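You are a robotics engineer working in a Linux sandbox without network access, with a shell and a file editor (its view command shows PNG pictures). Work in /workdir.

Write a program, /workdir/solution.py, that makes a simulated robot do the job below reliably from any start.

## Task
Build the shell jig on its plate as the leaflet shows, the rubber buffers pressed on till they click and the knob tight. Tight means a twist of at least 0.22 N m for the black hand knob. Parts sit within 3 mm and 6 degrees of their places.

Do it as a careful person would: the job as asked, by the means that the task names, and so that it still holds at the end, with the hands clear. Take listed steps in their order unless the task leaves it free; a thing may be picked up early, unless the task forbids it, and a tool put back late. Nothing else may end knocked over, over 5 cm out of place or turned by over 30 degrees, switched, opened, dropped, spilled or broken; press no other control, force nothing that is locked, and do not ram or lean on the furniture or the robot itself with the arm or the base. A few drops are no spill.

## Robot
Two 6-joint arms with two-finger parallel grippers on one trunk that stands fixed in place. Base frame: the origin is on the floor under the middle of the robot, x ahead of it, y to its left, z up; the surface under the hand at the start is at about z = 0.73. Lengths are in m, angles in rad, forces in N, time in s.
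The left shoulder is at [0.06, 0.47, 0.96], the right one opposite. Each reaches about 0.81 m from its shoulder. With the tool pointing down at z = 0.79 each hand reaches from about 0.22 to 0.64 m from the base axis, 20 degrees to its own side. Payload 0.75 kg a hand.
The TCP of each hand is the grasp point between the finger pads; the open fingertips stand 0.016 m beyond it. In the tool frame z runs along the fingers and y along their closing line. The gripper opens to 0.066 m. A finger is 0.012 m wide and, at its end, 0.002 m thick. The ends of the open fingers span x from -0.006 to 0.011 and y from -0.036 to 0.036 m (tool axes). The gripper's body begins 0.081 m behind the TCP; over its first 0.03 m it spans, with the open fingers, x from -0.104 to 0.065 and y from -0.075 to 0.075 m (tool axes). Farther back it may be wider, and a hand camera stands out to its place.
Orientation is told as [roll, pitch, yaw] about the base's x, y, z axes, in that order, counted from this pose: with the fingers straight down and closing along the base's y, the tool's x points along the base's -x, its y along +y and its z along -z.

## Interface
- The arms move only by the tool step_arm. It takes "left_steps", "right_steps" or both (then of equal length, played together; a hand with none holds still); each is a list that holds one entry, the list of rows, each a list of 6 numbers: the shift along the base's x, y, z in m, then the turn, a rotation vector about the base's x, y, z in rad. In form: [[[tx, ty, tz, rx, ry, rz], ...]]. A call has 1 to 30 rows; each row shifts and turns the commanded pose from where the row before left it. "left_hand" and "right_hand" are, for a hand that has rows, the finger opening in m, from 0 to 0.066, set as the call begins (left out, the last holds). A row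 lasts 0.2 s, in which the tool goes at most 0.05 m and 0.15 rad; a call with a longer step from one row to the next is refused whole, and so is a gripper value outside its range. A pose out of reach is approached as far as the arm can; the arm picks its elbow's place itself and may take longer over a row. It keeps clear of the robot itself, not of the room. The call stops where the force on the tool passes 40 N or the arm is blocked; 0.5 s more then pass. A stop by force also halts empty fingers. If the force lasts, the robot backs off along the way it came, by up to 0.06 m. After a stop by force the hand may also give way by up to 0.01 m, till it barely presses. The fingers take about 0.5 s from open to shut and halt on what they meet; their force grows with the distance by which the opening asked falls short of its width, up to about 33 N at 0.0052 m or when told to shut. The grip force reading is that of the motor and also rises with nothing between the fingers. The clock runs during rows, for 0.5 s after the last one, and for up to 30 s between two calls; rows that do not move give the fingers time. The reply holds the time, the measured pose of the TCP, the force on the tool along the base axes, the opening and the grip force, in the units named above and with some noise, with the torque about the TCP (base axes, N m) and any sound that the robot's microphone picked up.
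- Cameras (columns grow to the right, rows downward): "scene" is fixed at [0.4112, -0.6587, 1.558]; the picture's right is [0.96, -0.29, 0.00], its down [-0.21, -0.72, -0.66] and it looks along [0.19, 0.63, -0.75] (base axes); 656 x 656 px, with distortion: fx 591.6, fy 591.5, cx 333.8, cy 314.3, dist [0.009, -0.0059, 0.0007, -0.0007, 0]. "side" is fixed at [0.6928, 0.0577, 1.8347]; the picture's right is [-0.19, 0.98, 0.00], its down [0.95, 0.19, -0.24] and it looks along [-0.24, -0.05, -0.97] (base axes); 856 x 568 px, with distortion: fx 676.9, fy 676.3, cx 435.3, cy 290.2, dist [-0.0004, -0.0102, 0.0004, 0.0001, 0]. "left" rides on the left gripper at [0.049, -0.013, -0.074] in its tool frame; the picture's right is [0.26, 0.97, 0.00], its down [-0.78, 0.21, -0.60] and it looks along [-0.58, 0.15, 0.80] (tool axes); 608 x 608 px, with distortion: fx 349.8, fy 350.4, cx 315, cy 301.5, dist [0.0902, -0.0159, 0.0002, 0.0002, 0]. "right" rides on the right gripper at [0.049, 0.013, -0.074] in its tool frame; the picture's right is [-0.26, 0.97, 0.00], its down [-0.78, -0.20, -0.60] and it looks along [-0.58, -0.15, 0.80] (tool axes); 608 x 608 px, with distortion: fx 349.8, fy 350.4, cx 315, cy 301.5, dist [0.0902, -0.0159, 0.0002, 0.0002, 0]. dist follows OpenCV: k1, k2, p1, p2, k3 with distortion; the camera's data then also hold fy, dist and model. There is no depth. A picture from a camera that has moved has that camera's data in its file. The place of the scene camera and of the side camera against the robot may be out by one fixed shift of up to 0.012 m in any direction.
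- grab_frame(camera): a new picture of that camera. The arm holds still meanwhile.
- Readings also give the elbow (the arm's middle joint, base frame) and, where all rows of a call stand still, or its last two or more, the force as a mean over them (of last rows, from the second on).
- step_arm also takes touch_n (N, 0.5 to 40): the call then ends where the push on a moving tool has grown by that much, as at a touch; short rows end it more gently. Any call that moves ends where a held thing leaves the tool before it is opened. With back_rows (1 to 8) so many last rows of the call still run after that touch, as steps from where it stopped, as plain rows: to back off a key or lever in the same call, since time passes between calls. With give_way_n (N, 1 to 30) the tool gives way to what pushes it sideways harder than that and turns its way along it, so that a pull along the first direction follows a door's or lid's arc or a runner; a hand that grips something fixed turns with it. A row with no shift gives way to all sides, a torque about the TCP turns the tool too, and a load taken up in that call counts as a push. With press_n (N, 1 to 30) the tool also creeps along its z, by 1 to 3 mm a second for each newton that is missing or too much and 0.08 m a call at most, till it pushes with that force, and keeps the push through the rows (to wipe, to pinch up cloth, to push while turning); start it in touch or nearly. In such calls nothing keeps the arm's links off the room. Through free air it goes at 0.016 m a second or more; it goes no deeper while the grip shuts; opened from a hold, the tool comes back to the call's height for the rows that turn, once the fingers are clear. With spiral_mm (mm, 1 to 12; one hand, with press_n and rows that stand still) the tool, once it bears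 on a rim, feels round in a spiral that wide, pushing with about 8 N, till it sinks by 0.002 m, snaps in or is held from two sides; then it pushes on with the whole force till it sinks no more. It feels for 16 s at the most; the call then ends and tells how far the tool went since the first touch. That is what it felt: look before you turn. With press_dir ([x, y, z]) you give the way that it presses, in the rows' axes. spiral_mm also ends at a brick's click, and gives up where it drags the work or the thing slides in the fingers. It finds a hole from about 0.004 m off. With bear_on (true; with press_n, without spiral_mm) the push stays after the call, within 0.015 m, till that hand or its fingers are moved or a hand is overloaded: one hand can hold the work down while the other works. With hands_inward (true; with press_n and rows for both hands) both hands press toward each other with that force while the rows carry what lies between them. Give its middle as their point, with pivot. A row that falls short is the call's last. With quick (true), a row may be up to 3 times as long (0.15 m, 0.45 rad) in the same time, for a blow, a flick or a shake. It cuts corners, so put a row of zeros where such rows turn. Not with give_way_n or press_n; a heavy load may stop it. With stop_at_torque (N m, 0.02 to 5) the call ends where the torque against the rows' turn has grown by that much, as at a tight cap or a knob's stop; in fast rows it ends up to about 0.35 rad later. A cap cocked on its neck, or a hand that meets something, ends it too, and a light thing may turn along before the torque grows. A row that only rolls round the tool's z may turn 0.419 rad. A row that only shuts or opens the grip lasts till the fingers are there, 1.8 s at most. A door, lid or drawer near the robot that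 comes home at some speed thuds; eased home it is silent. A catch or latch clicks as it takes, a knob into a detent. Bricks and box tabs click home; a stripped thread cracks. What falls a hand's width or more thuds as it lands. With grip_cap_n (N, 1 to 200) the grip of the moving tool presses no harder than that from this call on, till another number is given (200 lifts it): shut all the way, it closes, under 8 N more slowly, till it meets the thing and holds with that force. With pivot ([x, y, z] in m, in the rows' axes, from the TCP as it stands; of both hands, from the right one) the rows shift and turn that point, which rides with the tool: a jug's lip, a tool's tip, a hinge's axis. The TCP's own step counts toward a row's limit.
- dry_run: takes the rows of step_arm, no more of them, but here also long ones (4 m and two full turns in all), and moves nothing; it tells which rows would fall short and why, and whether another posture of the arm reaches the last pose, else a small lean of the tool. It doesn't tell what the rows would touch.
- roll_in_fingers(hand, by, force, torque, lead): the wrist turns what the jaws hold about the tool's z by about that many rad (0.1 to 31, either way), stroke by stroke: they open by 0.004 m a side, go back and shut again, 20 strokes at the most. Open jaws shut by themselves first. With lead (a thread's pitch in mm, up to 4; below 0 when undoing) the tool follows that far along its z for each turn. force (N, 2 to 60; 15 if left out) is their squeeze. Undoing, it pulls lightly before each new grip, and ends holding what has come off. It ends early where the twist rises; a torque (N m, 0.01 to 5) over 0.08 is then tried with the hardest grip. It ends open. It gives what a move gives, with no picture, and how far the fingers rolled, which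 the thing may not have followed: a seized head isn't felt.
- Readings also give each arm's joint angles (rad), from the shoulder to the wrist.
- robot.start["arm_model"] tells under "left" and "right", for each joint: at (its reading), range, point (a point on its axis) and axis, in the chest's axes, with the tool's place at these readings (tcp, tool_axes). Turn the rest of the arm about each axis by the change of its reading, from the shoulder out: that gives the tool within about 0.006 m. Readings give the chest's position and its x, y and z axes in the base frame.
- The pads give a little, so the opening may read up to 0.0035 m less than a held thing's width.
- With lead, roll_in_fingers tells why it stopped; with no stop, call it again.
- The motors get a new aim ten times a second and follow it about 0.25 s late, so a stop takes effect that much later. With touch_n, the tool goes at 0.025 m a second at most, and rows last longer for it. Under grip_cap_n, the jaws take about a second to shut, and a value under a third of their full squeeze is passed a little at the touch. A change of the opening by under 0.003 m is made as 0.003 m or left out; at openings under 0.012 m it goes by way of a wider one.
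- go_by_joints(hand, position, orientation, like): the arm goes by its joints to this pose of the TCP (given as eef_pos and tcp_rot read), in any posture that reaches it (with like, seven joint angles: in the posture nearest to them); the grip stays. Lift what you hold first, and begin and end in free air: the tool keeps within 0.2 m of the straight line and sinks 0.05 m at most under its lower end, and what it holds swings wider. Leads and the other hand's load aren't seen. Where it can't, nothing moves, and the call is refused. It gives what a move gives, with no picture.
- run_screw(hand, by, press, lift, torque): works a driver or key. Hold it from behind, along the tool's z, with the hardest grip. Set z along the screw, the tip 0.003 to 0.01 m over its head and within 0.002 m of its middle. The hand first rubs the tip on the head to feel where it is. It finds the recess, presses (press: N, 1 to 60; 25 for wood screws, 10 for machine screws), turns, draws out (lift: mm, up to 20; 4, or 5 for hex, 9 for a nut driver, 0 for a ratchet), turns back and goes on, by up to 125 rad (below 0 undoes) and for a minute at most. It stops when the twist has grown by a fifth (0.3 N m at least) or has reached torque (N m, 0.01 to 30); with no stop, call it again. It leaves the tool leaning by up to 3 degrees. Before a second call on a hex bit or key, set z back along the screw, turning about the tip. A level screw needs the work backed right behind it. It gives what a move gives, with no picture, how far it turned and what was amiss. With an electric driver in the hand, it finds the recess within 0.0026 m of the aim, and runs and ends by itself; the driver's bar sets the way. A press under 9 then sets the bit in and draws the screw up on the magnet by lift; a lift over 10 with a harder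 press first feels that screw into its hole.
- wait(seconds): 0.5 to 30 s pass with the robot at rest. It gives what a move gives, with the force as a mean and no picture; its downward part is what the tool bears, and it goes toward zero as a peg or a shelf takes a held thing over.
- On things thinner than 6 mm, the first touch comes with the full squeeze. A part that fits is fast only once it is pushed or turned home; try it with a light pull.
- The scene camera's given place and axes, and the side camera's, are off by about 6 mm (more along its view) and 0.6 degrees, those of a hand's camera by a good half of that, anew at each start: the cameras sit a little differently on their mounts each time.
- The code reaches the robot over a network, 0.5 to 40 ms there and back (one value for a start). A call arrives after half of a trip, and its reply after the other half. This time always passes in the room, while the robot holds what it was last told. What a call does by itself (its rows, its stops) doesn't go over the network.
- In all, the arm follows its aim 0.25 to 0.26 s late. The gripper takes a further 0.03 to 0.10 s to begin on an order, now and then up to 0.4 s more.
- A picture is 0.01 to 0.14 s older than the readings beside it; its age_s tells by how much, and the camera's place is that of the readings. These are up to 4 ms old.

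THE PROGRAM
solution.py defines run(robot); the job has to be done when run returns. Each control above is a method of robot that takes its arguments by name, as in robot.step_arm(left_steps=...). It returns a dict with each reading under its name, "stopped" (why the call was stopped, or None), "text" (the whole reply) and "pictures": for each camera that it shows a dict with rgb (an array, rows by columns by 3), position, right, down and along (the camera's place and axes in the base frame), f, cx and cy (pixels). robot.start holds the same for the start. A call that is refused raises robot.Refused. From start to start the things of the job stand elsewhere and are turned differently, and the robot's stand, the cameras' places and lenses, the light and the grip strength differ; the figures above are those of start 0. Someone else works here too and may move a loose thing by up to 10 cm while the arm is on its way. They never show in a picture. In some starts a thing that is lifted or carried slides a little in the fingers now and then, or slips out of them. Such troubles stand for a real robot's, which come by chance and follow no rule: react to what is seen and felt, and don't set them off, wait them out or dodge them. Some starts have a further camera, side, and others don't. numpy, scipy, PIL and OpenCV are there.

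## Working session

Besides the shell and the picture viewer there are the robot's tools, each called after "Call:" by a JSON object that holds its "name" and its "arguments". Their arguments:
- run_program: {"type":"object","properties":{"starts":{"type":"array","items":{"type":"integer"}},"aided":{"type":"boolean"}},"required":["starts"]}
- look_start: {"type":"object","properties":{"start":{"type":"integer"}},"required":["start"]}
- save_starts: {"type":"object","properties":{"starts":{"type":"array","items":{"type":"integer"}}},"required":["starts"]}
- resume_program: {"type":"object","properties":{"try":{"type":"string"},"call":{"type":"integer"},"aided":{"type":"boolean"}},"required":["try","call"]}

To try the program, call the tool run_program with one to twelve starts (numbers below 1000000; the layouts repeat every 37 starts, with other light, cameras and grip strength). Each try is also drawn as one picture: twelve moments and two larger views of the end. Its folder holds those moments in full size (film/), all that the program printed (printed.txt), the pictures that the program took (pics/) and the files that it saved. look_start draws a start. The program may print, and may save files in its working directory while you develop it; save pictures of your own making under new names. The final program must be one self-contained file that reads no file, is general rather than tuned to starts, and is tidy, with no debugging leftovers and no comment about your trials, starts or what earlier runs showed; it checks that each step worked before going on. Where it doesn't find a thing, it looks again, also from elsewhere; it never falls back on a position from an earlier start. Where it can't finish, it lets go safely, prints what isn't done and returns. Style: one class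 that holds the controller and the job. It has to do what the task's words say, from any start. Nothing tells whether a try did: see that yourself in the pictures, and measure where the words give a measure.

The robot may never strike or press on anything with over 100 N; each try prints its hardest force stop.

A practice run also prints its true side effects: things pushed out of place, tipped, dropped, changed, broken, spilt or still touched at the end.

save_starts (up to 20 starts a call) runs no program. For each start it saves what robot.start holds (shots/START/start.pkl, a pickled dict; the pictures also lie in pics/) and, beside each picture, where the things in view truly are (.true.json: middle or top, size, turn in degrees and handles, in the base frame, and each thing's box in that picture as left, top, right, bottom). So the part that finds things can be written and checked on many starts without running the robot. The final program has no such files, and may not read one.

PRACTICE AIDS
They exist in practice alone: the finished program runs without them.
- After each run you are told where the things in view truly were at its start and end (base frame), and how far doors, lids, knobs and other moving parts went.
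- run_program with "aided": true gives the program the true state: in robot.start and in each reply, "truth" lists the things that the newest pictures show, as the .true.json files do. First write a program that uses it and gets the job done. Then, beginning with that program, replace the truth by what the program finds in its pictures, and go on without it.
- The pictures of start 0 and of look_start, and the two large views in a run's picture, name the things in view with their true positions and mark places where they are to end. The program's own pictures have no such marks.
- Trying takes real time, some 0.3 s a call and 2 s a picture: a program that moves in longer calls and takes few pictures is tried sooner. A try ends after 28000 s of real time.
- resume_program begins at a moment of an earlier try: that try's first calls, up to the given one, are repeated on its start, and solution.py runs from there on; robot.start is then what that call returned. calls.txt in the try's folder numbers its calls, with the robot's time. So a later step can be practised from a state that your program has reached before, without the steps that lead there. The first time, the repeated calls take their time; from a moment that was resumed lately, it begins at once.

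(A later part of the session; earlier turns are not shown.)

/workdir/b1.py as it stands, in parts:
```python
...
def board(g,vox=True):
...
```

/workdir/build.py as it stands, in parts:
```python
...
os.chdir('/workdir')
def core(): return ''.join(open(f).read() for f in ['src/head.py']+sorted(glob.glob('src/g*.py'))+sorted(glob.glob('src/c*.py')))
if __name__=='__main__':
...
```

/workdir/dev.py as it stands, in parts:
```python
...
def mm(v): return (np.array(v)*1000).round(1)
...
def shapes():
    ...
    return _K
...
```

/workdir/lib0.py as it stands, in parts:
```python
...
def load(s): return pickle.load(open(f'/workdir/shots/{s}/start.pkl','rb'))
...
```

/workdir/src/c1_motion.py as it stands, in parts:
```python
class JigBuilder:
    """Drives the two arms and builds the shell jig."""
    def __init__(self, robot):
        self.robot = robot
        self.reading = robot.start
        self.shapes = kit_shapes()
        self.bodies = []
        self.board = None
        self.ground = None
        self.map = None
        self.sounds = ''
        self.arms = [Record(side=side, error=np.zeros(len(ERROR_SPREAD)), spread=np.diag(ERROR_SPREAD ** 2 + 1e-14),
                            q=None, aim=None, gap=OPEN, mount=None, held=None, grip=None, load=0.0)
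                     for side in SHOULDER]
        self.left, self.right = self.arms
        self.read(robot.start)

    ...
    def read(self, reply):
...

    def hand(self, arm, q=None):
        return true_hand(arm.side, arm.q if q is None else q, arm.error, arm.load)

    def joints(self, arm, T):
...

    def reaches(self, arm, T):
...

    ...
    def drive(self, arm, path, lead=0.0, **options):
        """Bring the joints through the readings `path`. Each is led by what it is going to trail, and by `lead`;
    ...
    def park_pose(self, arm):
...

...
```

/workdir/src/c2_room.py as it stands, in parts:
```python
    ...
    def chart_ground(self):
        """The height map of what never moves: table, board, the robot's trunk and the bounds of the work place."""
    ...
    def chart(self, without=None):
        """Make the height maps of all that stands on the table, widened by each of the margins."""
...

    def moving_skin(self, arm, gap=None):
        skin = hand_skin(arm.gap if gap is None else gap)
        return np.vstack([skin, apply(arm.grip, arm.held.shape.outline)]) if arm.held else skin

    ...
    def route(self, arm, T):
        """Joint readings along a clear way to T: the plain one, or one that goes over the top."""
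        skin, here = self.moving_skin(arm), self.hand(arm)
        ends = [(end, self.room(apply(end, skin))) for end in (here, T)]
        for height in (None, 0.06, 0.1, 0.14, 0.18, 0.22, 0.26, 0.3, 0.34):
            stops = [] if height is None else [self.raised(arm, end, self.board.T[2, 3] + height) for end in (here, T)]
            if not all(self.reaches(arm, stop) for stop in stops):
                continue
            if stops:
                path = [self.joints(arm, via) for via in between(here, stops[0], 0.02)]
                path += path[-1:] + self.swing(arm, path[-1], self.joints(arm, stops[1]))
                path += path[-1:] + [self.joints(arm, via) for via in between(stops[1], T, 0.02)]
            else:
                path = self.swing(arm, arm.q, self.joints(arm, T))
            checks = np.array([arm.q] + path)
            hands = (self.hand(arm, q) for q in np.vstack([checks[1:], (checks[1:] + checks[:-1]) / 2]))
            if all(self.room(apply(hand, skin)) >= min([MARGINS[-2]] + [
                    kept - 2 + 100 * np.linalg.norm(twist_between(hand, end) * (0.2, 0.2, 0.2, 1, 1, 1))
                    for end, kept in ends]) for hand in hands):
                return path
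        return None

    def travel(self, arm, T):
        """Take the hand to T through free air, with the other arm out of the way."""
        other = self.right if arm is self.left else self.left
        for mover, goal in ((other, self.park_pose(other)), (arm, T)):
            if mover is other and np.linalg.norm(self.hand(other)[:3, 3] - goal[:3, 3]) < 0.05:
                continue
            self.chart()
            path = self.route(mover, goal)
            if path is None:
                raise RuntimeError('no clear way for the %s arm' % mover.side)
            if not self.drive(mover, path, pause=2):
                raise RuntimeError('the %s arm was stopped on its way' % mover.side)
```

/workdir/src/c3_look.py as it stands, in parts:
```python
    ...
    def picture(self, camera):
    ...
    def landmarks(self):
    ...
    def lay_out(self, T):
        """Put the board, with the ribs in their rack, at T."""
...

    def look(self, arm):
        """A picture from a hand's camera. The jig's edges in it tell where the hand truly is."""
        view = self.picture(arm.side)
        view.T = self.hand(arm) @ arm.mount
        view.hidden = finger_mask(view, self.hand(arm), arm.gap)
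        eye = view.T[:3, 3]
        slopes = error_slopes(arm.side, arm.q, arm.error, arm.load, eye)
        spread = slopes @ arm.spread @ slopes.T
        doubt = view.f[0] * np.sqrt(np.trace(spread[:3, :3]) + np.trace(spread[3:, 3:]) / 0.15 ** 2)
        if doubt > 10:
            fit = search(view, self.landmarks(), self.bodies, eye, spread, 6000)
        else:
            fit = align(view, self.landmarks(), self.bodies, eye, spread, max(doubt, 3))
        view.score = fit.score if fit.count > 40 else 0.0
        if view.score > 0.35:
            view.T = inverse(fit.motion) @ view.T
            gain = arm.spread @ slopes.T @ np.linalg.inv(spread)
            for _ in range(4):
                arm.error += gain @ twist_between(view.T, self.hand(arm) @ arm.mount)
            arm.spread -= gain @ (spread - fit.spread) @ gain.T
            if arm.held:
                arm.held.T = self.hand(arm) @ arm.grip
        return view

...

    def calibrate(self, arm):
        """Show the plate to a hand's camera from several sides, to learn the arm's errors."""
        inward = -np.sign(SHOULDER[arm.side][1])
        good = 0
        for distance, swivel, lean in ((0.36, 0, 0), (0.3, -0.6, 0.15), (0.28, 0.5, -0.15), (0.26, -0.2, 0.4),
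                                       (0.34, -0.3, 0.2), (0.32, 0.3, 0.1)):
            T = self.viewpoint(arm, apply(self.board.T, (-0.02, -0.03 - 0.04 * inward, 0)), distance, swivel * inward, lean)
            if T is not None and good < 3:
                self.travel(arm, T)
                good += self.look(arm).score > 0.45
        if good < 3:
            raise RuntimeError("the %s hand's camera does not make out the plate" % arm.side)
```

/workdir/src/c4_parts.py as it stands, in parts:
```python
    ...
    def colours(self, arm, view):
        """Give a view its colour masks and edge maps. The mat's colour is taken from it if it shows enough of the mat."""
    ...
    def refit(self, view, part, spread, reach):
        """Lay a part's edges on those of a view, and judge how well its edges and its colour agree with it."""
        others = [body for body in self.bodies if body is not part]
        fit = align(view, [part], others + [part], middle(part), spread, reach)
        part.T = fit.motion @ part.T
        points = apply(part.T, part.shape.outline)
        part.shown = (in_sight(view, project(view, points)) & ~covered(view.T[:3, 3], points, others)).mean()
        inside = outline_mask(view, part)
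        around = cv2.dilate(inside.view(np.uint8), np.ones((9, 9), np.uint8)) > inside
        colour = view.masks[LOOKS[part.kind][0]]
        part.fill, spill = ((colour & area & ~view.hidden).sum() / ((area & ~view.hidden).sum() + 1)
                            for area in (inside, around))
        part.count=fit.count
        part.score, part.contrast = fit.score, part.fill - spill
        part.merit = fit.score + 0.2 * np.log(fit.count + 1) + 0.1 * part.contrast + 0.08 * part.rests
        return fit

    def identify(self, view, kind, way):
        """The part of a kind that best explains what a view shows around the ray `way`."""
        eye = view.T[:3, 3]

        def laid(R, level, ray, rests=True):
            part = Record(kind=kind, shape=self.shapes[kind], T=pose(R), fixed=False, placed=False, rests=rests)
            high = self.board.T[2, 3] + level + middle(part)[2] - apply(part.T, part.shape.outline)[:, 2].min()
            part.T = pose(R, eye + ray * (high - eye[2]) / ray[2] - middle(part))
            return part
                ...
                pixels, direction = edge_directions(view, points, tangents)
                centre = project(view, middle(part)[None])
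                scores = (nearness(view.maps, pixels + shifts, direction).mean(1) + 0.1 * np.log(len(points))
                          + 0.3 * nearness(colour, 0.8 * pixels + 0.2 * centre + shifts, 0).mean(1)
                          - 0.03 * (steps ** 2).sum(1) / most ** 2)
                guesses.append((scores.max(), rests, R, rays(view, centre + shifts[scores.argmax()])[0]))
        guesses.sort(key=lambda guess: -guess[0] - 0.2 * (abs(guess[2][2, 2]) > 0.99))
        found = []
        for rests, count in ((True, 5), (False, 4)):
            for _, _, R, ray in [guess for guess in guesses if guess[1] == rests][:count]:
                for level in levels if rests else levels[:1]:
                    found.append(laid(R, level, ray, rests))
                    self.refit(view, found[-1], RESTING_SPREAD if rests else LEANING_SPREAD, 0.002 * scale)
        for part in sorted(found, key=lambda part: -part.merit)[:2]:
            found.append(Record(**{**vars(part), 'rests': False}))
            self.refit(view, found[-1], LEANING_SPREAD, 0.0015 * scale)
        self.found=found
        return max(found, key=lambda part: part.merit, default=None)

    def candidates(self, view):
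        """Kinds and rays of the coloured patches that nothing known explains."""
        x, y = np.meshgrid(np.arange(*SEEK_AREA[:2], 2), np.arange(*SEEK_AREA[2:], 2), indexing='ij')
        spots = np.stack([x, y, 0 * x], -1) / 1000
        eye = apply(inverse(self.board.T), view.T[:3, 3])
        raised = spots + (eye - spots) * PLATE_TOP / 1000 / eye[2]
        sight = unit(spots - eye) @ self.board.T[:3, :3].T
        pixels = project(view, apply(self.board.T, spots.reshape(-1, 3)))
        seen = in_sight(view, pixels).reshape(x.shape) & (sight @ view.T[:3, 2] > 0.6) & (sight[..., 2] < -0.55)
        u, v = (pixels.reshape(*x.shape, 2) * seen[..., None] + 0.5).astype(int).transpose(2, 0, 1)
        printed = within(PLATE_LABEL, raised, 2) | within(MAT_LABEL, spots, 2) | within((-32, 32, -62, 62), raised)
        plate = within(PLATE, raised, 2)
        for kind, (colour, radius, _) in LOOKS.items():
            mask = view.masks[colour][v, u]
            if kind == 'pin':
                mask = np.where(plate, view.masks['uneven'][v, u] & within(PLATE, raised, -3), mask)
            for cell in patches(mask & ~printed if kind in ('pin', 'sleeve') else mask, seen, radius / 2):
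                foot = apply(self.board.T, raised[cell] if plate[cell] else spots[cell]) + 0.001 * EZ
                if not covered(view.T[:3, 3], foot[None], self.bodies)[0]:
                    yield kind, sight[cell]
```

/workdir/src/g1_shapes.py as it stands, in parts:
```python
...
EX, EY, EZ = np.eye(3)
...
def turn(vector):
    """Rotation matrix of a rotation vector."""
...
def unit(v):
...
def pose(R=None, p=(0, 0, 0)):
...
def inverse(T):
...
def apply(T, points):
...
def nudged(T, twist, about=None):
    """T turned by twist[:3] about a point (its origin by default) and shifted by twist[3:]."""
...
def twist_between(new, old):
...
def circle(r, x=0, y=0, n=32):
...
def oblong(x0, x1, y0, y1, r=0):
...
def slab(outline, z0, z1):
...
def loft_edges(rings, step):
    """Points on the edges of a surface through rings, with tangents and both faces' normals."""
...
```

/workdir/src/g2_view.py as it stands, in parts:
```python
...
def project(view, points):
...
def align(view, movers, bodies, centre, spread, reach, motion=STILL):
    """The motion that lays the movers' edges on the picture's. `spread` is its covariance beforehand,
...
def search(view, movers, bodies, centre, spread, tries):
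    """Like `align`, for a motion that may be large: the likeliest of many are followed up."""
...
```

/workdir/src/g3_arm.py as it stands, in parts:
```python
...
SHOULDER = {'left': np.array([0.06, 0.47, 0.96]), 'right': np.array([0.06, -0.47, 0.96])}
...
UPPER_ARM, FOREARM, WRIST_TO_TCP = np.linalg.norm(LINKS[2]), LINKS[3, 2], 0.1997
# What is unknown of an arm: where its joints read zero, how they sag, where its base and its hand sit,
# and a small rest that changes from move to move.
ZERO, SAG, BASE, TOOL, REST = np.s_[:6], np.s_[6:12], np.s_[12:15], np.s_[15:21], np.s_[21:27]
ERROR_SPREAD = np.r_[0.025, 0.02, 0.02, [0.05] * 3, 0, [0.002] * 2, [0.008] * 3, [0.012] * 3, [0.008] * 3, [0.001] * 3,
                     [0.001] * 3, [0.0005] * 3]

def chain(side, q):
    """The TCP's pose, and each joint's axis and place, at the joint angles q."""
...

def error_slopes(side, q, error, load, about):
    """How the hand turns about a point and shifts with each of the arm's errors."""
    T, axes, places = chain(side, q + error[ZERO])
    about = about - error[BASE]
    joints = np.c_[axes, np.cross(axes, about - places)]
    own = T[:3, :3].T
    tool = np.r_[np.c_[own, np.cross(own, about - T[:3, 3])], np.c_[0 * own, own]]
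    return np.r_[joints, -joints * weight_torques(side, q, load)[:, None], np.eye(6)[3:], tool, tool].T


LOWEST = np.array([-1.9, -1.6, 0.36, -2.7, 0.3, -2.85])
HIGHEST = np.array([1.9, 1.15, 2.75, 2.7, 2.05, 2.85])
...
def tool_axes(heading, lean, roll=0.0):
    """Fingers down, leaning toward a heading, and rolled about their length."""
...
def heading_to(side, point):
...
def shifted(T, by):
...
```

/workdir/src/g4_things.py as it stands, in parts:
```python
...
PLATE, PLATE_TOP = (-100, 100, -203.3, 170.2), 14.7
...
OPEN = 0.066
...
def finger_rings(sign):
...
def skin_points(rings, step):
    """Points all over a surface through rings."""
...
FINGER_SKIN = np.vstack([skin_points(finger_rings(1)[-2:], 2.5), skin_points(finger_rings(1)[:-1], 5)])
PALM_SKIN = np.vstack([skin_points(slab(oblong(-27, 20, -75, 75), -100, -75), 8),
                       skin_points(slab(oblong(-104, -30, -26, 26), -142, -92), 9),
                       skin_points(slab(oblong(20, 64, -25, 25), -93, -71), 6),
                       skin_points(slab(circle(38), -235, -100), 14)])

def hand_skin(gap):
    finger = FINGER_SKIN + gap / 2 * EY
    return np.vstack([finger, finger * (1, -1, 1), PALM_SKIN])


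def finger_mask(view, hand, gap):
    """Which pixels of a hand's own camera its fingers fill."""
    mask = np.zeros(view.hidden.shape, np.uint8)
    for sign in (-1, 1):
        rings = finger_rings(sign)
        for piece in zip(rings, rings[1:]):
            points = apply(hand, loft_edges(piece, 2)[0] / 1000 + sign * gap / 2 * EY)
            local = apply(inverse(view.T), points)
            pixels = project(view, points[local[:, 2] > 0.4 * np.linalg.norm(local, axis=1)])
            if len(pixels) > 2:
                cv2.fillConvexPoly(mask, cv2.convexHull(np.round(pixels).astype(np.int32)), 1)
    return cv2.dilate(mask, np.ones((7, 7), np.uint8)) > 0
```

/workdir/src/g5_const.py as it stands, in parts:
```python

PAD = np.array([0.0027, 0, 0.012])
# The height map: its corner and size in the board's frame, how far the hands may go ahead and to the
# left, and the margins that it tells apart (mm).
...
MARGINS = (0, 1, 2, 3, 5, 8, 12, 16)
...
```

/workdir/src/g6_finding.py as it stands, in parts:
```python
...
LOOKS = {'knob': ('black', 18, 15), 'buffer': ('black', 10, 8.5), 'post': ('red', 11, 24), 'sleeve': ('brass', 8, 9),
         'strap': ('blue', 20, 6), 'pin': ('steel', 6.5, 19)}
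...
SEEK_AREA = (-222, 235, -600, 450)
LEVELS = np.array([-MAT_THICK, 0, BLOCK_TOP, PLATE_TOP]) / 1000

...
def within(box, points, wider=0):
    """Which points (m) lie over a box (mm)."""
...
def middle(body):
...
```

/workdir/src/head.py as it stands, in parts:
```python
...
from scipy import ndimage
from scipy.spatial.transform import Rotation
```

View /workdir/v/a.png

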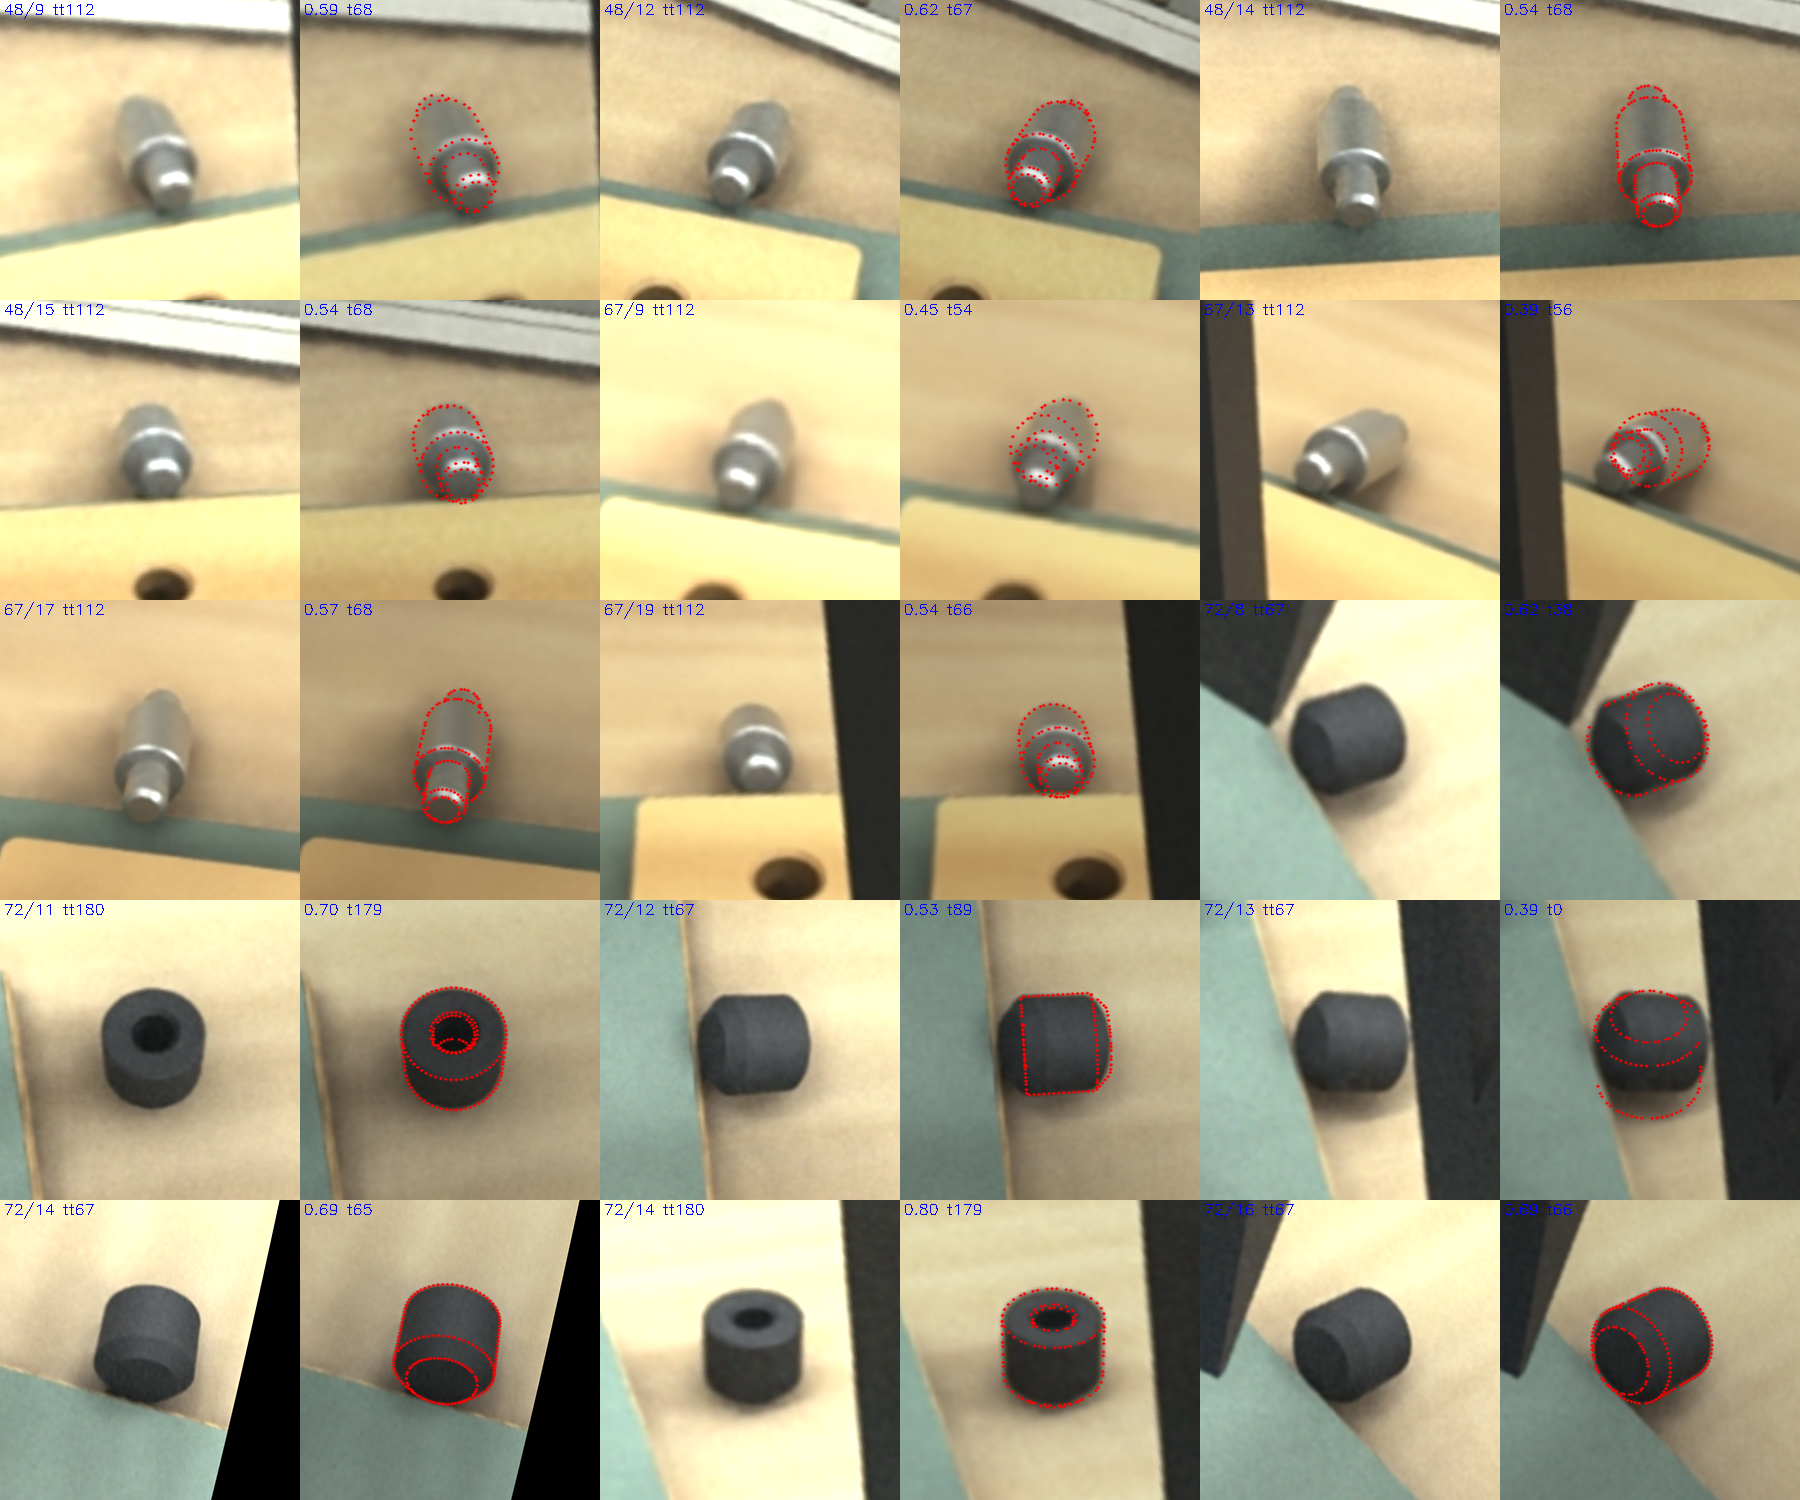

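```bash
cd /workdir && python3 - <<'E'
s=open('src/c4_parts.py').read()
s=s.replace("def identify(self, view, kind, way):","def identify(self, view, kind, way, tries=4):").replace("((True, 5), (False, 4))","((True, 1 + min(tries, 10)), (False, tries))")
s=s.replace("        self.found=found\n","").replace("        part.count=fit.count\n","")
s=s.replace("within(PLATE, raised, -3)","within(PLATE, raised, -9)")
s+='''    def loose(self, kind=None):
        return [body for body in self.bodies if body.kind in LOOKS and kind in (None, body.kind)
                and not body.placed and all(body is not arm.held for arm in self.arms)]

    def forget(self, part):
        self.bodies = [body for body in self.bodies if body is not part]

    def survey(self, arm, view):
        """Bring the loose parts up to date with a view: follow them, forget those that are gone, add new ones."""
        self.colours(arm, view)
        for part in self.loose():
            sight = middle(part) - view.T[:3, 3]
            far = np.linalg.norm(sight)
            if far < 0.33 and sight[2] < -0.55 * far and sight @ view.T[:3, 2] > 0.6 * far:
                self.forget(part)
                again = Record(**vars(part))
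                self.refit(view, again, FOLLOWING_SPREAD[part.rests], 0.0015 * view.f[0] / far)
                if again.shown > 0.8 and is_plain(again) and far < max(0.2, part.far):
                    part.T, part.far = again.T, far
                if again.shown < 0.8 or again.fill > (0.1 if part.kind == 'pin' else 0.55):
                    self.bodies.append(part)
        for kind, way in self.candidates(view):
            part = self.identify(view, kind, way)
            if part and part.shown > 0.65 and is_plain(part) and all(
                    np.linalg.norm(middle(part) - middle(other)) > 0.013 for other in self.loose()):
                part.far = np.linalg.norm(middle(part) - view.T[:3, 3])
                self.bodies.append(part)

    def look_at(self, spot, distance, slant=0):
        """Survey a spot with the hand that has the nearer view of it. `slant` picks another side to look from."""
        for arm in sorted(self.arms, key=lambda arm: np.linalg.norm(spot - SHOULDER[arm.side])):
            swivel, lean = SLANTS[slant % len(SLANTS)]
            T = None if arm.held else self.viewpoint(arm, spot, distance, swivel, lean)
            if T is not None:
                self.park(self.other(arm))
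                self.travel(arm, T)
                view = self.look(arm)
                self.survey(arm, view)
                return view
        return None

    def missing(self):
        return [kind for kind in LOOKS
                if sum(body.kind == kind for body in self.bodies) < (6 if kind == 'buffer' else 1)]

    def seek(self, kinds, near=None):
        """Look over the table, round after round from other sides, till all parts of these kinds are known."""
        spots = [apply(self.board.T, (x / 1000, y / 1000, 0)) for x, y in SEEK_SPOTS]
        if near is not None:
            spots = [np.r_[near[:2], spots[0][2]]] + sorted(spots, key=lambda spot: np.linalg.norm(spot - near))
        for slant in range(3):
            for spot in spots:
                if not set(kinds) & set(self.missing()):
                    return
                self.look_at(spot, 0.26 - 0.03 * slant, slant)

    def examine(self, part):
        """Look closely at a loose part and settle how it lies. False if it is not there."""
        for slant in range(3):
            view = self.look_at(middle(part), 0.16, slant)
            if not any(part is body for body in self.bodies):
                return False
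            if view is not None:
                self.forget(part)
                found = self.identify(view, part.kind, unit(middle(part) - view.T[:3, 3]), 60)
                self.bodies.append(part)
                if found and found.shown > 0.65 and is_plain(found):
                    part.T, part.rests = found.T, found.rests
                    if found.score > (0.5 if part.kind == 'pin' else 0.58) or slant == 2:
                        return True
        self.forget(part)
        return False

'''
open('src/c4_parts.py','w').write(s)
s=open('src/g6_finding.py').read()
s=s.replace("LEVELS =","SEEK_SPOTS = ((-110, -340), (-20, -420), (90, -330), (-30, -260), (130, -190), (-150, -190), (-150, -30), (140, -30),\n              (-150, 140), (130, 140), (0, 300), (-120, -500), (110, -500))\nSLANTS = ((0, 0), (0.7, 0.15), (-0.7, 0.15))\nLEVELS =",1)
s=s.rstrip('\n')+'''
FOLLOWING_SPREAD = {True: np.diag([0.004, 0.004, 0.05, 0.002, 0.002, 0.0005]) ** 2,
                    False: np.diag([0.04, 0.04, 0.04, 0.0015, 0.0015, 0.0015]) ** 2}


def is_plain(part):
    """Whether the view that a part was last fitted to leaves no doubt that it is there."""
    return part.score > 0.42 and part.contrast > (0.15 if part.kind == 'pin' else 0.5)


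'''
open('src/g6_finding.py','w').write(s)

s=open('src/g3_arm.py').read()
s=s.replace('''# and a small rest that changes from move to move.
ZERO, SAG, BASE, TOOL, REST = np.s_[:6], np.s_[6:12], np.s_[12:15], np.s_[15:21], np.s_[21:27]''','''# a small rest that changes from move to move, and how a held part sits between the pads.
ZERO, SAG, BASE, TOOL, REST, GRIP = np.s_[:6], np.s_[6:12], np.s_[12:15], np.s_[15:21], np.s_[21:27], np.s_[27:]
PAD = np.array([0.0027, 0, 0.012])''')
s=s.replace("[0.001] * 3, [0.0005] * 3]","[0.001] * 3, [0.0005] * 3, 0.015, 0.03, 0.015, 0.0015, 0.0005, 0.0015]")
s=s.replace('''def error_slopes(side, q, error, load, about):
    """How the hand turns about a point and shifts with each of the arm's errors."""''','''def error_slopes(side, q, error, load, about):
    """How what the hand holds turns about a point and shifts with each of the arm's errors."""''')
s=s.replace('''    tool = np.r_[np.c_[own, np.cross(own, about - T[:3, 3])], np.c_[0 * own, own]]
''','''    tool, grip = (np.r_[np.c_[own, np.cross(own, about - pivot)], np.c_[0 * own, own]]
                  for pivot in (T[:3, 3], apply(T, PAD)))
''').replace("np.eye(6)[3:], tool, tool].T","np.eye(6)[3:], tool, tool, grip].T")
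s=s.replace('''    T, axes, places = chain(side, q + error[ZERO])
    about = about - error[BASE]''','''    T, axes, places = chain(side, q + error[ZERO])
    about = about - error[BASE]''')
open('src/g3_arm.py','w').write(s.rstrip('\n')+'\n\n\n')
s=open('src/g5_const.py').read()
s=s.replace("PAD = np.array([0.0027, 0, 0.012])\n","")
open('src/g5_const.py','w').write(s)
s=open('src/g4_things.py').read()
a=s.index('def finger_mask')
s=s[:a]+'''def hand_mask(view, hand, gap, whole=False):
    """Which pixels of a view the fingers of a hand fill, or the whole hand."""
    pieces = [loft_edges(piece, 2)[0] / 1000 + sign * gap / 2 * EY
              for sign in (-1, 1) for piece in zip(finger_rings(sign), finger_rings(sign)[1:])]
    mask = np.zeros(view.hidden.shape, np.uint8)
    for points in pieces + PALM * whole:
        local = apply(inverse(view.T) @ hand, points)
        pixels = project(view, apply(hand, points[local[:, 2] > 0.4 * np.linalg.norm(local, axis=1)]))
        if len(pixels) > 2:
            cv2.fillConvexPoly(mask, cv2.convexHull(np.round(pixels).astype(np.int32)), 1)
    return cv2.dilate(mask, np.ones((7, 7), np.uint8)) > 0


'''
s=s.replace('''PALM_SKIN = np.vstack([skin_points(slab(oblong(-27, 20, -75, 75), -100, -75), 8),
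                       skin_points(slab(oblong(-104, -30, -26, 26), -142, -92), 9),
                       skin_points(slab(oblong(20, 64, -25, 25), -93, -71), 6),
                       skin_points(slab(circle(38), -235, -100), 14)])''','''PALM = [skin_points(slab(oblong(-27, 20, -75, 75), -100, -75), 8),
        skin_points(slab(oblong(-104, -30, -26, 26), -142, -92), 9),
        skin_points(slab(oblong(20, 64, -25, 25), -93, -71), 6),
        skin_points(slab(circle(38), -235, -100), 14)]''').replace("finger * (1, -1, 1), PALM_SKIN])","finger * (1, -1, 1), *PALM])")
open('src/g4_things.py','w').write(s)
s=open('dev.py').read(); s=s.replace("finger_mask","hand_mask"); open('dev.py','w').write(s)

s=open('src/c1_motion.py').read()
s=s.replace("held=None, grip=None, load=0.0)","held=None, grip=None, load=0.0,\n                            mat_colour=np.array([115.0, 134, 123]))")
s=s.replace("    def hand(self, arm, q=None):","    def other(self, arm):\n        return self.right if arm is self.left else self.left\n\n    def hand(self, arm, q=None):")
open('src/c1_motion.py','w').write(s)

s=open('src/c2_room.py').read()
a=s.index('    def travel')
s=s[:a]+'''    def travel(self, arm, T):
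        """Take the hand to T through free air."""
        self.chart()
        path = self.route(arm, T)
        if path is None:
            raise RuntimeError('no clear way for the %s arm' % arm.side)
        if not self.drive(arm, path, pause=2):
            raise RuntimeError('the %s arm was stopped on its way' % arm.side)

    def park(self, arm):
        if np.linalg.norm(self.hand(arm)[:3, 3] - self.park_pose(arm)[:3, 3]) > 0.05:
            self.travel(arm, self.park_pose(arm))

'''
s=s.replace('''    def moving_skin''','''    def apart(self, arm, points):
        """Whether the points keep clear of the other arm's hand and of what it holds."""
        other = self.other(arm)
        return cKDTree(apply(self.hand(other), self.moving_skin(other)[::5])).query(points[::5])[0].min() > 0.04

    def moving_skin''')
s=s.replace('''            hands = (self.hand(arm, q) for q in np.vstack([checks[1:], (checks[1:] + checks[:-1]) / 2]))
''','''            hands = [self.hand(arm, q) for q in np.vstack([checks[1:], (checks[1:] + checks[:-1]) / 2])]
''').replace("for end, kept in ends]) for hand in hands):","for end, kept in ends]) for hand in hands) and self.apart(\n                    arm, np.vstack([apply(hand, skin[::3]) for hand in hands])):")
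open('src/c2_room.py','w').write(s)
s=open('src/head.py').read(); s=s.replace("from scipy.spatial.transform","from scipy.spatial import cKDTree\nfrom scipy.spatial.transform"); open('src/head.py','w').write(s)

s=open('src/c3_look.py').read()
a=s.index('    def look(self'); b=s.index('    def calibrate')
s=s[:a]+'''    def learn(self, arm, view, movers, about, weights):
        """Fit the edges of the movers to a view, and put what that shows down to the arm's errors, which move
        them as much as `weights` say. Tells how well the edges agree."""
        slopes = error_slopes(arm.side, arm.q, arm.error, arm.load, about) * weights
        spread = slopes @ arm.spread @ slopes.T
        far = max(np.linalg.norm(about - view.T[:3, 3]), 0.1)
        reach = view.f[0] * np.sqrt(np.trace(spread[:3, :3]) * (0.15 if movers[0].fixed else 0.03) ** 2
                                    + np.trace(spread[3:, 3:])) / max(far, 0.15 * movers[0].fixed)
        if reach > 10:
            fit = search(view, movers, self.bodies, about, spread, 6000)
        else:
            fit = align(view, movers, self.bodies, about, spread, max(reach, 3))
        fit.gain = arm.spread @ slopes.T @ np.linalg.inv(spread)
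        fit.good = fit.score > 0.35 and fit.count > (40 if movers[0].fixed else 15)
        if fit.good:
            arm.spread -= fit.gain @ (spread - fit.spread) @ fit.gain.T
        return fit

    def correct(self, arm, change):
        arm.error += change
        if arm.held:
            arm.grip = nudged(arm.grip, arm.error[GRIP], PAD)
            arm.held.T = self.hand(arm) @ arm.grip
        arm.error[GRIP] = 0

    def look(self, arm):
        """A picture from a hand's camera. The jig's edges in it tell where the hand truly is."""
        view, other = self.picture(arm.side), self.other(arm)
        view.T = self.hand(arm) @ arm.mount
        view.hidden = hand_mask(view, self.hand(arm), arm.gap) | hand_mask(view, self.hand(other), other.gap, True)
        fit = self.learn(arm, view, self.landmarks(), view.T[:3, 3], np.arange(len(ERROR_SPREAD)) < GRIP.start)
        view.score = fit.score * fit.good
        if fit.good:
            view.T = inverse(fit.motion) @ view.T
            for _ in range(4):
                self.correct(arm, fit.gain @ twist_between(view.T, self.hand(arm) @ arm.mount))
        return view

    def see_held(self, arm, view, own):
        """Find in a view, the hand's own or another, where a held part is. Tells how well its edges agree."""
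        about = apply(self.hand(arm), PAD)
        fit = self.learn(arm, view, [arm.held], about, np.arange(len(ERROR_SPREAD)) >= GRIP.start * own)
        if fit.good:
            self.correct(arm, fit.gain @ twist_between(fit.motion @ pose(p=about), pose(p=about)))
        return fit.score * fit.good

    def doubt_grip(self, arm, times=1.0):
        """Allow for a held part having moved between the pads."""
        arm.spread[GRIP] = arm.spread[:, GRIP] = 0
        arm.spread[GRIP, GRIP] = np.diag(ERROR_SPREAD[GRIP] * (1, times, 1, times, 1, times)) ** 2

    def viewpoint(self, arm, target, distance, swivel=0.0, lean=0.0):
        """A reachable, clear pose in which the hand's camera sees the target past the fingertips."""
        self.chart()
        spot = arm.mount[:3, 3] + distance * unit(np.array([0.008, 0, 0.017]) - arm.mount[:3, 3])
        for more, aside in sorted(product(np.arange(-0.5, 1, 0.05), np.arange(-0.9, 1, 0.3)),
                                  key=lambda change: np.hypot(change[0], 0.7 * change[1])):
            R = tool_axes(heading_to(arm.side, target) + swivel + aside, lean + more)
            T = pose(R, target - R @ spot)
            if self.reaches(arm, T) and self.room(apply(T, self.moving_skin(arm, OPEN))) >= MARGINS[-2]:
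                return T
        return None

'''+s[b:]
s=s.replace("        inward = -np.sign","        self.park(self.other(arm))\n        inward = -np.sign")
open('src/c3_look.py','w').write(s.rstrip('\n')+'\n\n')
s=open('src/head.py').read(); s="from itertools import product\n"+s; open('src/head.py','w').write(s)
E
cat > src/g7_grips.py <<'E'
# ---------------------------------------------------------------- how the parts are held
WIDTH = {'long rib': 12, 'tall rib': 12, 'low rib': 12, 'buffer': 20, 'post': 20, 'pin': 14, 'sleeve': 18,
         'strap': 26, 'knob': 37}
MASS = {'long rib': 0.15, 'tall rib': 0.12, 'low rib': 0.09, 'strap': 0.05, 'sleeve': 0.03, 'pin': 0.03, 'post': 0.03}
# Heights at which the pads may meet a small part (mm), the best one first.
PAD_HEIGHTS = {'buffer': (8.5, 10, 11.5, 7, 5.5), 'post': (28, 22), 'pin': (19, 22, 16), 'sleeve': (10, 12, 8, 6),
               'strap': (7.5, 9), 'knob': (16, 18, 14)}


def grips(kind, rib):
    """The ways to hold a part: the hand's pose in the part's frame, and what speaks against each."""
    if kind in PAD_HEIGHTS:
        pads = [((x, 0, z), 0.3 * k + abs(x) / 10) for k, z in enumerate(PAD_HEIGHTS[kind])
                for x in ((0, -12, 12) if kind == 'strap' else (0,))]
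        leans = range(-48, 49, 6) if kind == 'strap' else range(0, 181, 6)
    else:
        frame, solid = rib.solids[0]
        face = np.flip(solid.grid[len(solid.grid) // 2], 0)
        inside = cv2.distanceTransform(face.astype(np.uint8), cv2.DIST_L2, 3) * solid.size * 1000
        pads, leans = [], range(-50, 51, 5)
        for x in range(-80, 81, 4):
            column = inside[:, int((x / 1000 - solid.low[0]) / solid.size)]
            row = np.argmax(column > 0) + int(0.017 / solid.size)
            if column[row] > 6.5:
                pads.append(((x, 0, (solid.high[1] - row * solid.size) * 1000), abs(x) / 20))
    return [Record(H=pose(R, np.array(pad) / 1000 - R @ PAD), cost=cost) for pad, cost in pads
            for R in (tool_axes(0, np.radians(lean), roll) for lean in leans for roll in (0, np.pi))]


def likenesses(kind):
    """The turns of a part about its axis that make no difference to holding it."""
    count = {'strap': 1, 'knob': 10}.get(kind, 36 if kind in PAD_HEIGHTS else 2)
    return [pose(turn(EZ * 2 * np.pi * k / count)) for k in range(count)]


def strain(q):
    """What speaks against a posture: joints near their limits, above all a stretched elbow, and a twisted wrist."""
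    spare = np.minimum(q - LOWEST, HIGHEST - q)
    return np.maximum(1 - spare / 0.3, 0).sum() * 2 + 0.3 * abs(q[3]) + 0.3 * abs(q[5]) if spare.min() > 0.04 else np.inf


E
cat > src/c5_plan.py <<'E'
    # ------------------------------------------------------------ choosing grips
    def holds(self, part, T, rise, arms, only=None, skews=(0,)):
        """For each arm and grip, the easiest way to hold a part that stands at T and `rise` above that."""
        kind, found = part.kind, {}
        self.chart(without=part)
        skins = {spare: hand_skin((WIDTH[kind] + spare) / 1000) for spare in (12, 7)}
        turned = np.array([T @ like for like in likenesses(kind)])
        for arm, (k, grip) in product(arms, enumerate(self.grips[kind])):
            if only is not None and (arm.side, k) not in only:
                continue
            hands = turned @ grip.H
            hands = np.array([nudged(hand, np.r_[unit(np.cross(hand[:3, 1], EZ)) * skew, 0, 0, 0], apply(hand, PAD))
                              for hand in hands for skew in skews]) if any(skews) else hands
            wrists = hands[:, :3, 3] - WRIST_TO_TCP * hands[:, :3, 2] - SHOULDER[arm.side]
            far = np.linalg.norm(wrists + rise * EZ, axis=1)
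            usable = (hands[:, 2, 2] < -0.55) & (np.abs(hands[:, 2, 1]) < 0.45) & (far < 0.63)
            rough = (10 * np.maximum(far - 0.57, 0) + 3 * np.abs(hands[:, 2, 1])
                     + 0.4 * (unit(wrists[:, :2]) * hands[:, :2, 0]).sum(1))
            best = Record(cost=np.inf)
            for n in sorted(np.nonzero(usable)[0], key=lambda n: rough[n]):
                hand = hands[n]
                cost = grip.cost + 2 * (1 + hand[2, 2]) + 6 * abs(hand[2, 1])
                if cost + 0.3 > best.cost:
                    continue
                room, spare = max(((self.room(apply(hand, skin)), spare) for spare, skin in skins.items()),
                                  key=lambda fit: min(fit[0], 3))
                cost += (9, 3.5, 1.5, 0.6, 0)[MARGINS.index(min(room, 5))] + (spare < 12) if room > 0 else np.inf
                if cost + 0.3 < best.cost:
                    cost += max(strain(self.joints(arm, shifted(hand, up * EZ))) for up in (0, rise))
                    if cost < best.cost and self.room(apply(hand, skins[spare] - BACK_OFF * EZ)) > 0:
                        best = Record(cost=cost, arm=arm, hand=hand, H=grip.H, opening=(WIDTH[kind] + spare) / 1000)
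                        if cost < grip.cost + 2 * (1 + hand[2, 2]) + 1.2:
                            break
            if best.cost < np.inf:
                found[arm.side, k] = best
        return found

E
cat >> src/g7_grips.py <<'E'
BACK_OFF = 0.035


E
sed -i 's/        self.bodies = \[\]\n        self.board = None//' src/c1_motion.py; python3 - <<'E'
s=open('/workdir/src/c1_motion.py').read()
s=s.replace("        self.bodies = []\n","        self.grips = {kind: grips(kind, self.shapes[kind]) for kind in WIDTH}\n        self.bodies = []\n",1)
open('/workdir/src/c1_motion.py','w').write(s)
E
cat >> dev.py <<'E'
def mock(O):
    class R: start=load(0)
    b=JigBuilder(R); b.lay_out(pose(p=(O[0],O[1],0.742))); b.chart_ground(); return b
def show(h,b):
    T=h.hand; R=T[:3,:3]; pad=mm(apply(h.H,PAD))
    return '%s cost %.1f pad %s lean %.0f skew %.0f cam %s heading %.0f open %.0f q %s'%(h.arm.side,h.cost,pad,np.degrees(np.arccos(-R[2,2])),np.degrees(np.arcsin(R[2,1])),'under' if R[2,0]<=0 else 'over',np.degrees(np.arctan2(-R[1,0],-R[0,0])),h.opening*1000,b.joints(h.arm,T).round(2))
E
cat > t.py <<'E'
from dev import *
for O in ((0.52,0.03),(0.42,0.13)):
  b=mock(O); ribs=b.bodies[1:]; print(O,{k:len(g) for k,g in b.grips.items()})
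  Z=turn(EZ*np.pi/2); t=PLATE_TOP/1000
  for part,G,rise in ((ribs[3],pose(Z,(0.024,0,t)),0.02),(ribs[4],pose(Z,(-0.024,0,t)),0.02),(ribs[1],pose(p=(0,0,t)),0.14),(ribs[0],pose(p=(0,-0.062,t)),0.12),(ribs[2],pose(p=(0,0.062,t)),0.12)):
    t0=time.time(); G=b.board.T@G
    B=b.holds(part,G,rise,[b.left]); A=b.holds(part,part.T,0.04,[b.left],B)
    print(part.kind,len(A),len(B),'%.1fs'%(time.time()-t0))
    if A:
        k=min(A,key=lambda k:A[k].cost+B[k].cost); print('   ',show(A[k],b)); print('   ',show(B[k],b))
    part.T=G
E
python3 t.py
```

```text
(0.52, 0.03) {'long rib': 1386, 'tall rib': 1638, 'low rib': 1344, 'buffer': 310, 'post': 124, 'pin': 186, 'sleeve': 248, 'strap': 204, 'knob': 186}
long rib 144 538 3.2s
    left cost 2.8 pad [-16.    0.  112.5] lean 30 skew 0 cam under heading -0 open 24 q [-0.28  0.19  2.08  0.38  0.39 -0.6 ]
    left cost 2.5 pad [-16.    0.  112.5] lean 30 skew 0 cam under heading -90 open 24 q [-0.58  0.97  0.68 -0.46  1.21  1.09]
long rib 382 808 4.9s
    left cost 1.0 pad [-16.    0.  112.5] lean 20 skew 0 cam under heading -0 open 24 q [-0.14  0.22  1.97  0.09  0.6  -0.2 ]
    left cost 1.3 pad [-16.    0.  112.5] lean 20 skew 0 cam under heading -90 open 24 q [-0.68  0.85  0.87 -0.29  1.21  0.96]
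tall rib 314 318 2.8s
    left cost 3.8 pad [-44.    0.   77.9] lean 25 skew 0 cam under heading -0 open 24 q [-0.52  0.33  2.02  0.5   0.45 -0.93]
    left cost 2.8 pad [-44.    0.   77.9] lean 25 skew 0 cam under heading -0 open 24 q [-0.93  0.84  1.03  0.4   1.04 -1.1 ]
low rib 124 124 1.6s
    left cost 4.0 pad [-44.    0.   54.8] lean 50 skew 0 cam over heading -180 open 24 q [-0.75  0.49  2.18  1.95  0.59  0.59]
    left cost 4.8 pad [-44.    0.   54.8] lean 50 skew 0 cam over heading -180 open 24 q [-1.11  1.02  0.96  0.99  0.96  1.52]
low rib 164 286 2.9s
    left cost 0.7 pad [ 8.   0.  99.2] lean 20 skew 0 cam under heading -0 open 24 q [-0.34  0.39  1.81  0.2   0.63 -0.48]
    left cost 3.4 pad [ 8.   0.  99.2] lean 20 skew 0 cam under heading -0 open 19 q [-0.76  0.8   1.    0.27  1.09 -0.85]
(0.42, 0.13) {'long rib': 1386, 'tall rib': 1638, 'low rib': 1344, 'buffer': 310, 'post': 124, 'pin': 186, 'sleeve': 248, 'strap': 204, 'knob': 186}
long rib 648 1312 7.7s
    left cost 0.8 pad [-16.    0.  112.5] lean 0 skew 0 cam under heading -0 open 24 q [0.01 0.2  1.95 0.   0.99 0.01]
    left cost 1.0 pad [-16.    0.  112.5] lean 0 skew 0 cam under heading -90 open 24 q [-0.75  0.68  1.14  0.    1.32  0.82]
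long rib 687 1020 8.5s
    left cost 0.8 pad [-16.    0.  112.5] lean 0 skew 0 cam under heading -0 open 24 q [0.13 0.21 1.94 0.   0.99 0.13]
    left cost 1.0 pad [-16.    0.  112.5] lean 0 skew 0 cam under heading -90 open 24 q [-0.82  0.56  1.36  0.    1.22  0.75]
tall rib 319 543 5.3s
    left cost 0.1 pad [  0.    0.  117.5] lean 0 skew 0 cam under heading -0 open 24 q [-0.23  0.19  1.99  0.    0.96 -0.23]
    left cost 0.2 pad [  0.    0.  117.5] lean 0 skew 0 cam under heading -0 open 24 q [-0.75  0.57  1.32  0.    1.25 -0.75]
low rib 190 290 4.5s
    left cost 0.1 pad [ 0.   0.  99.8] lean 5 skew -0 cam under heading 0 open 24 q [-0.36  0.22  2.03  0.04  0.81 -0.38]
    left cost 0.9 pad [ 0.   0.  99.8] lean 5 skew -0 cam under heading 0 open 24 q [-0.86  0.71  1.14  0.07  1.24 -0.88]
low rib 142 290 4.1s
    left cost 0.0 pad [ 0.   0.  99.8] lean 5 skew 0 cam under heading -0 open 24 q [-0.11  0.16  2.11  0.01  0.78 -0.12]
    left cost 0.8 pad [ 0.   0.  99.8] lean 5 skew 0 cam under heading -0 open 24 q [-0.68  0.42  1.64  0.06  1.01 -0.71]
```

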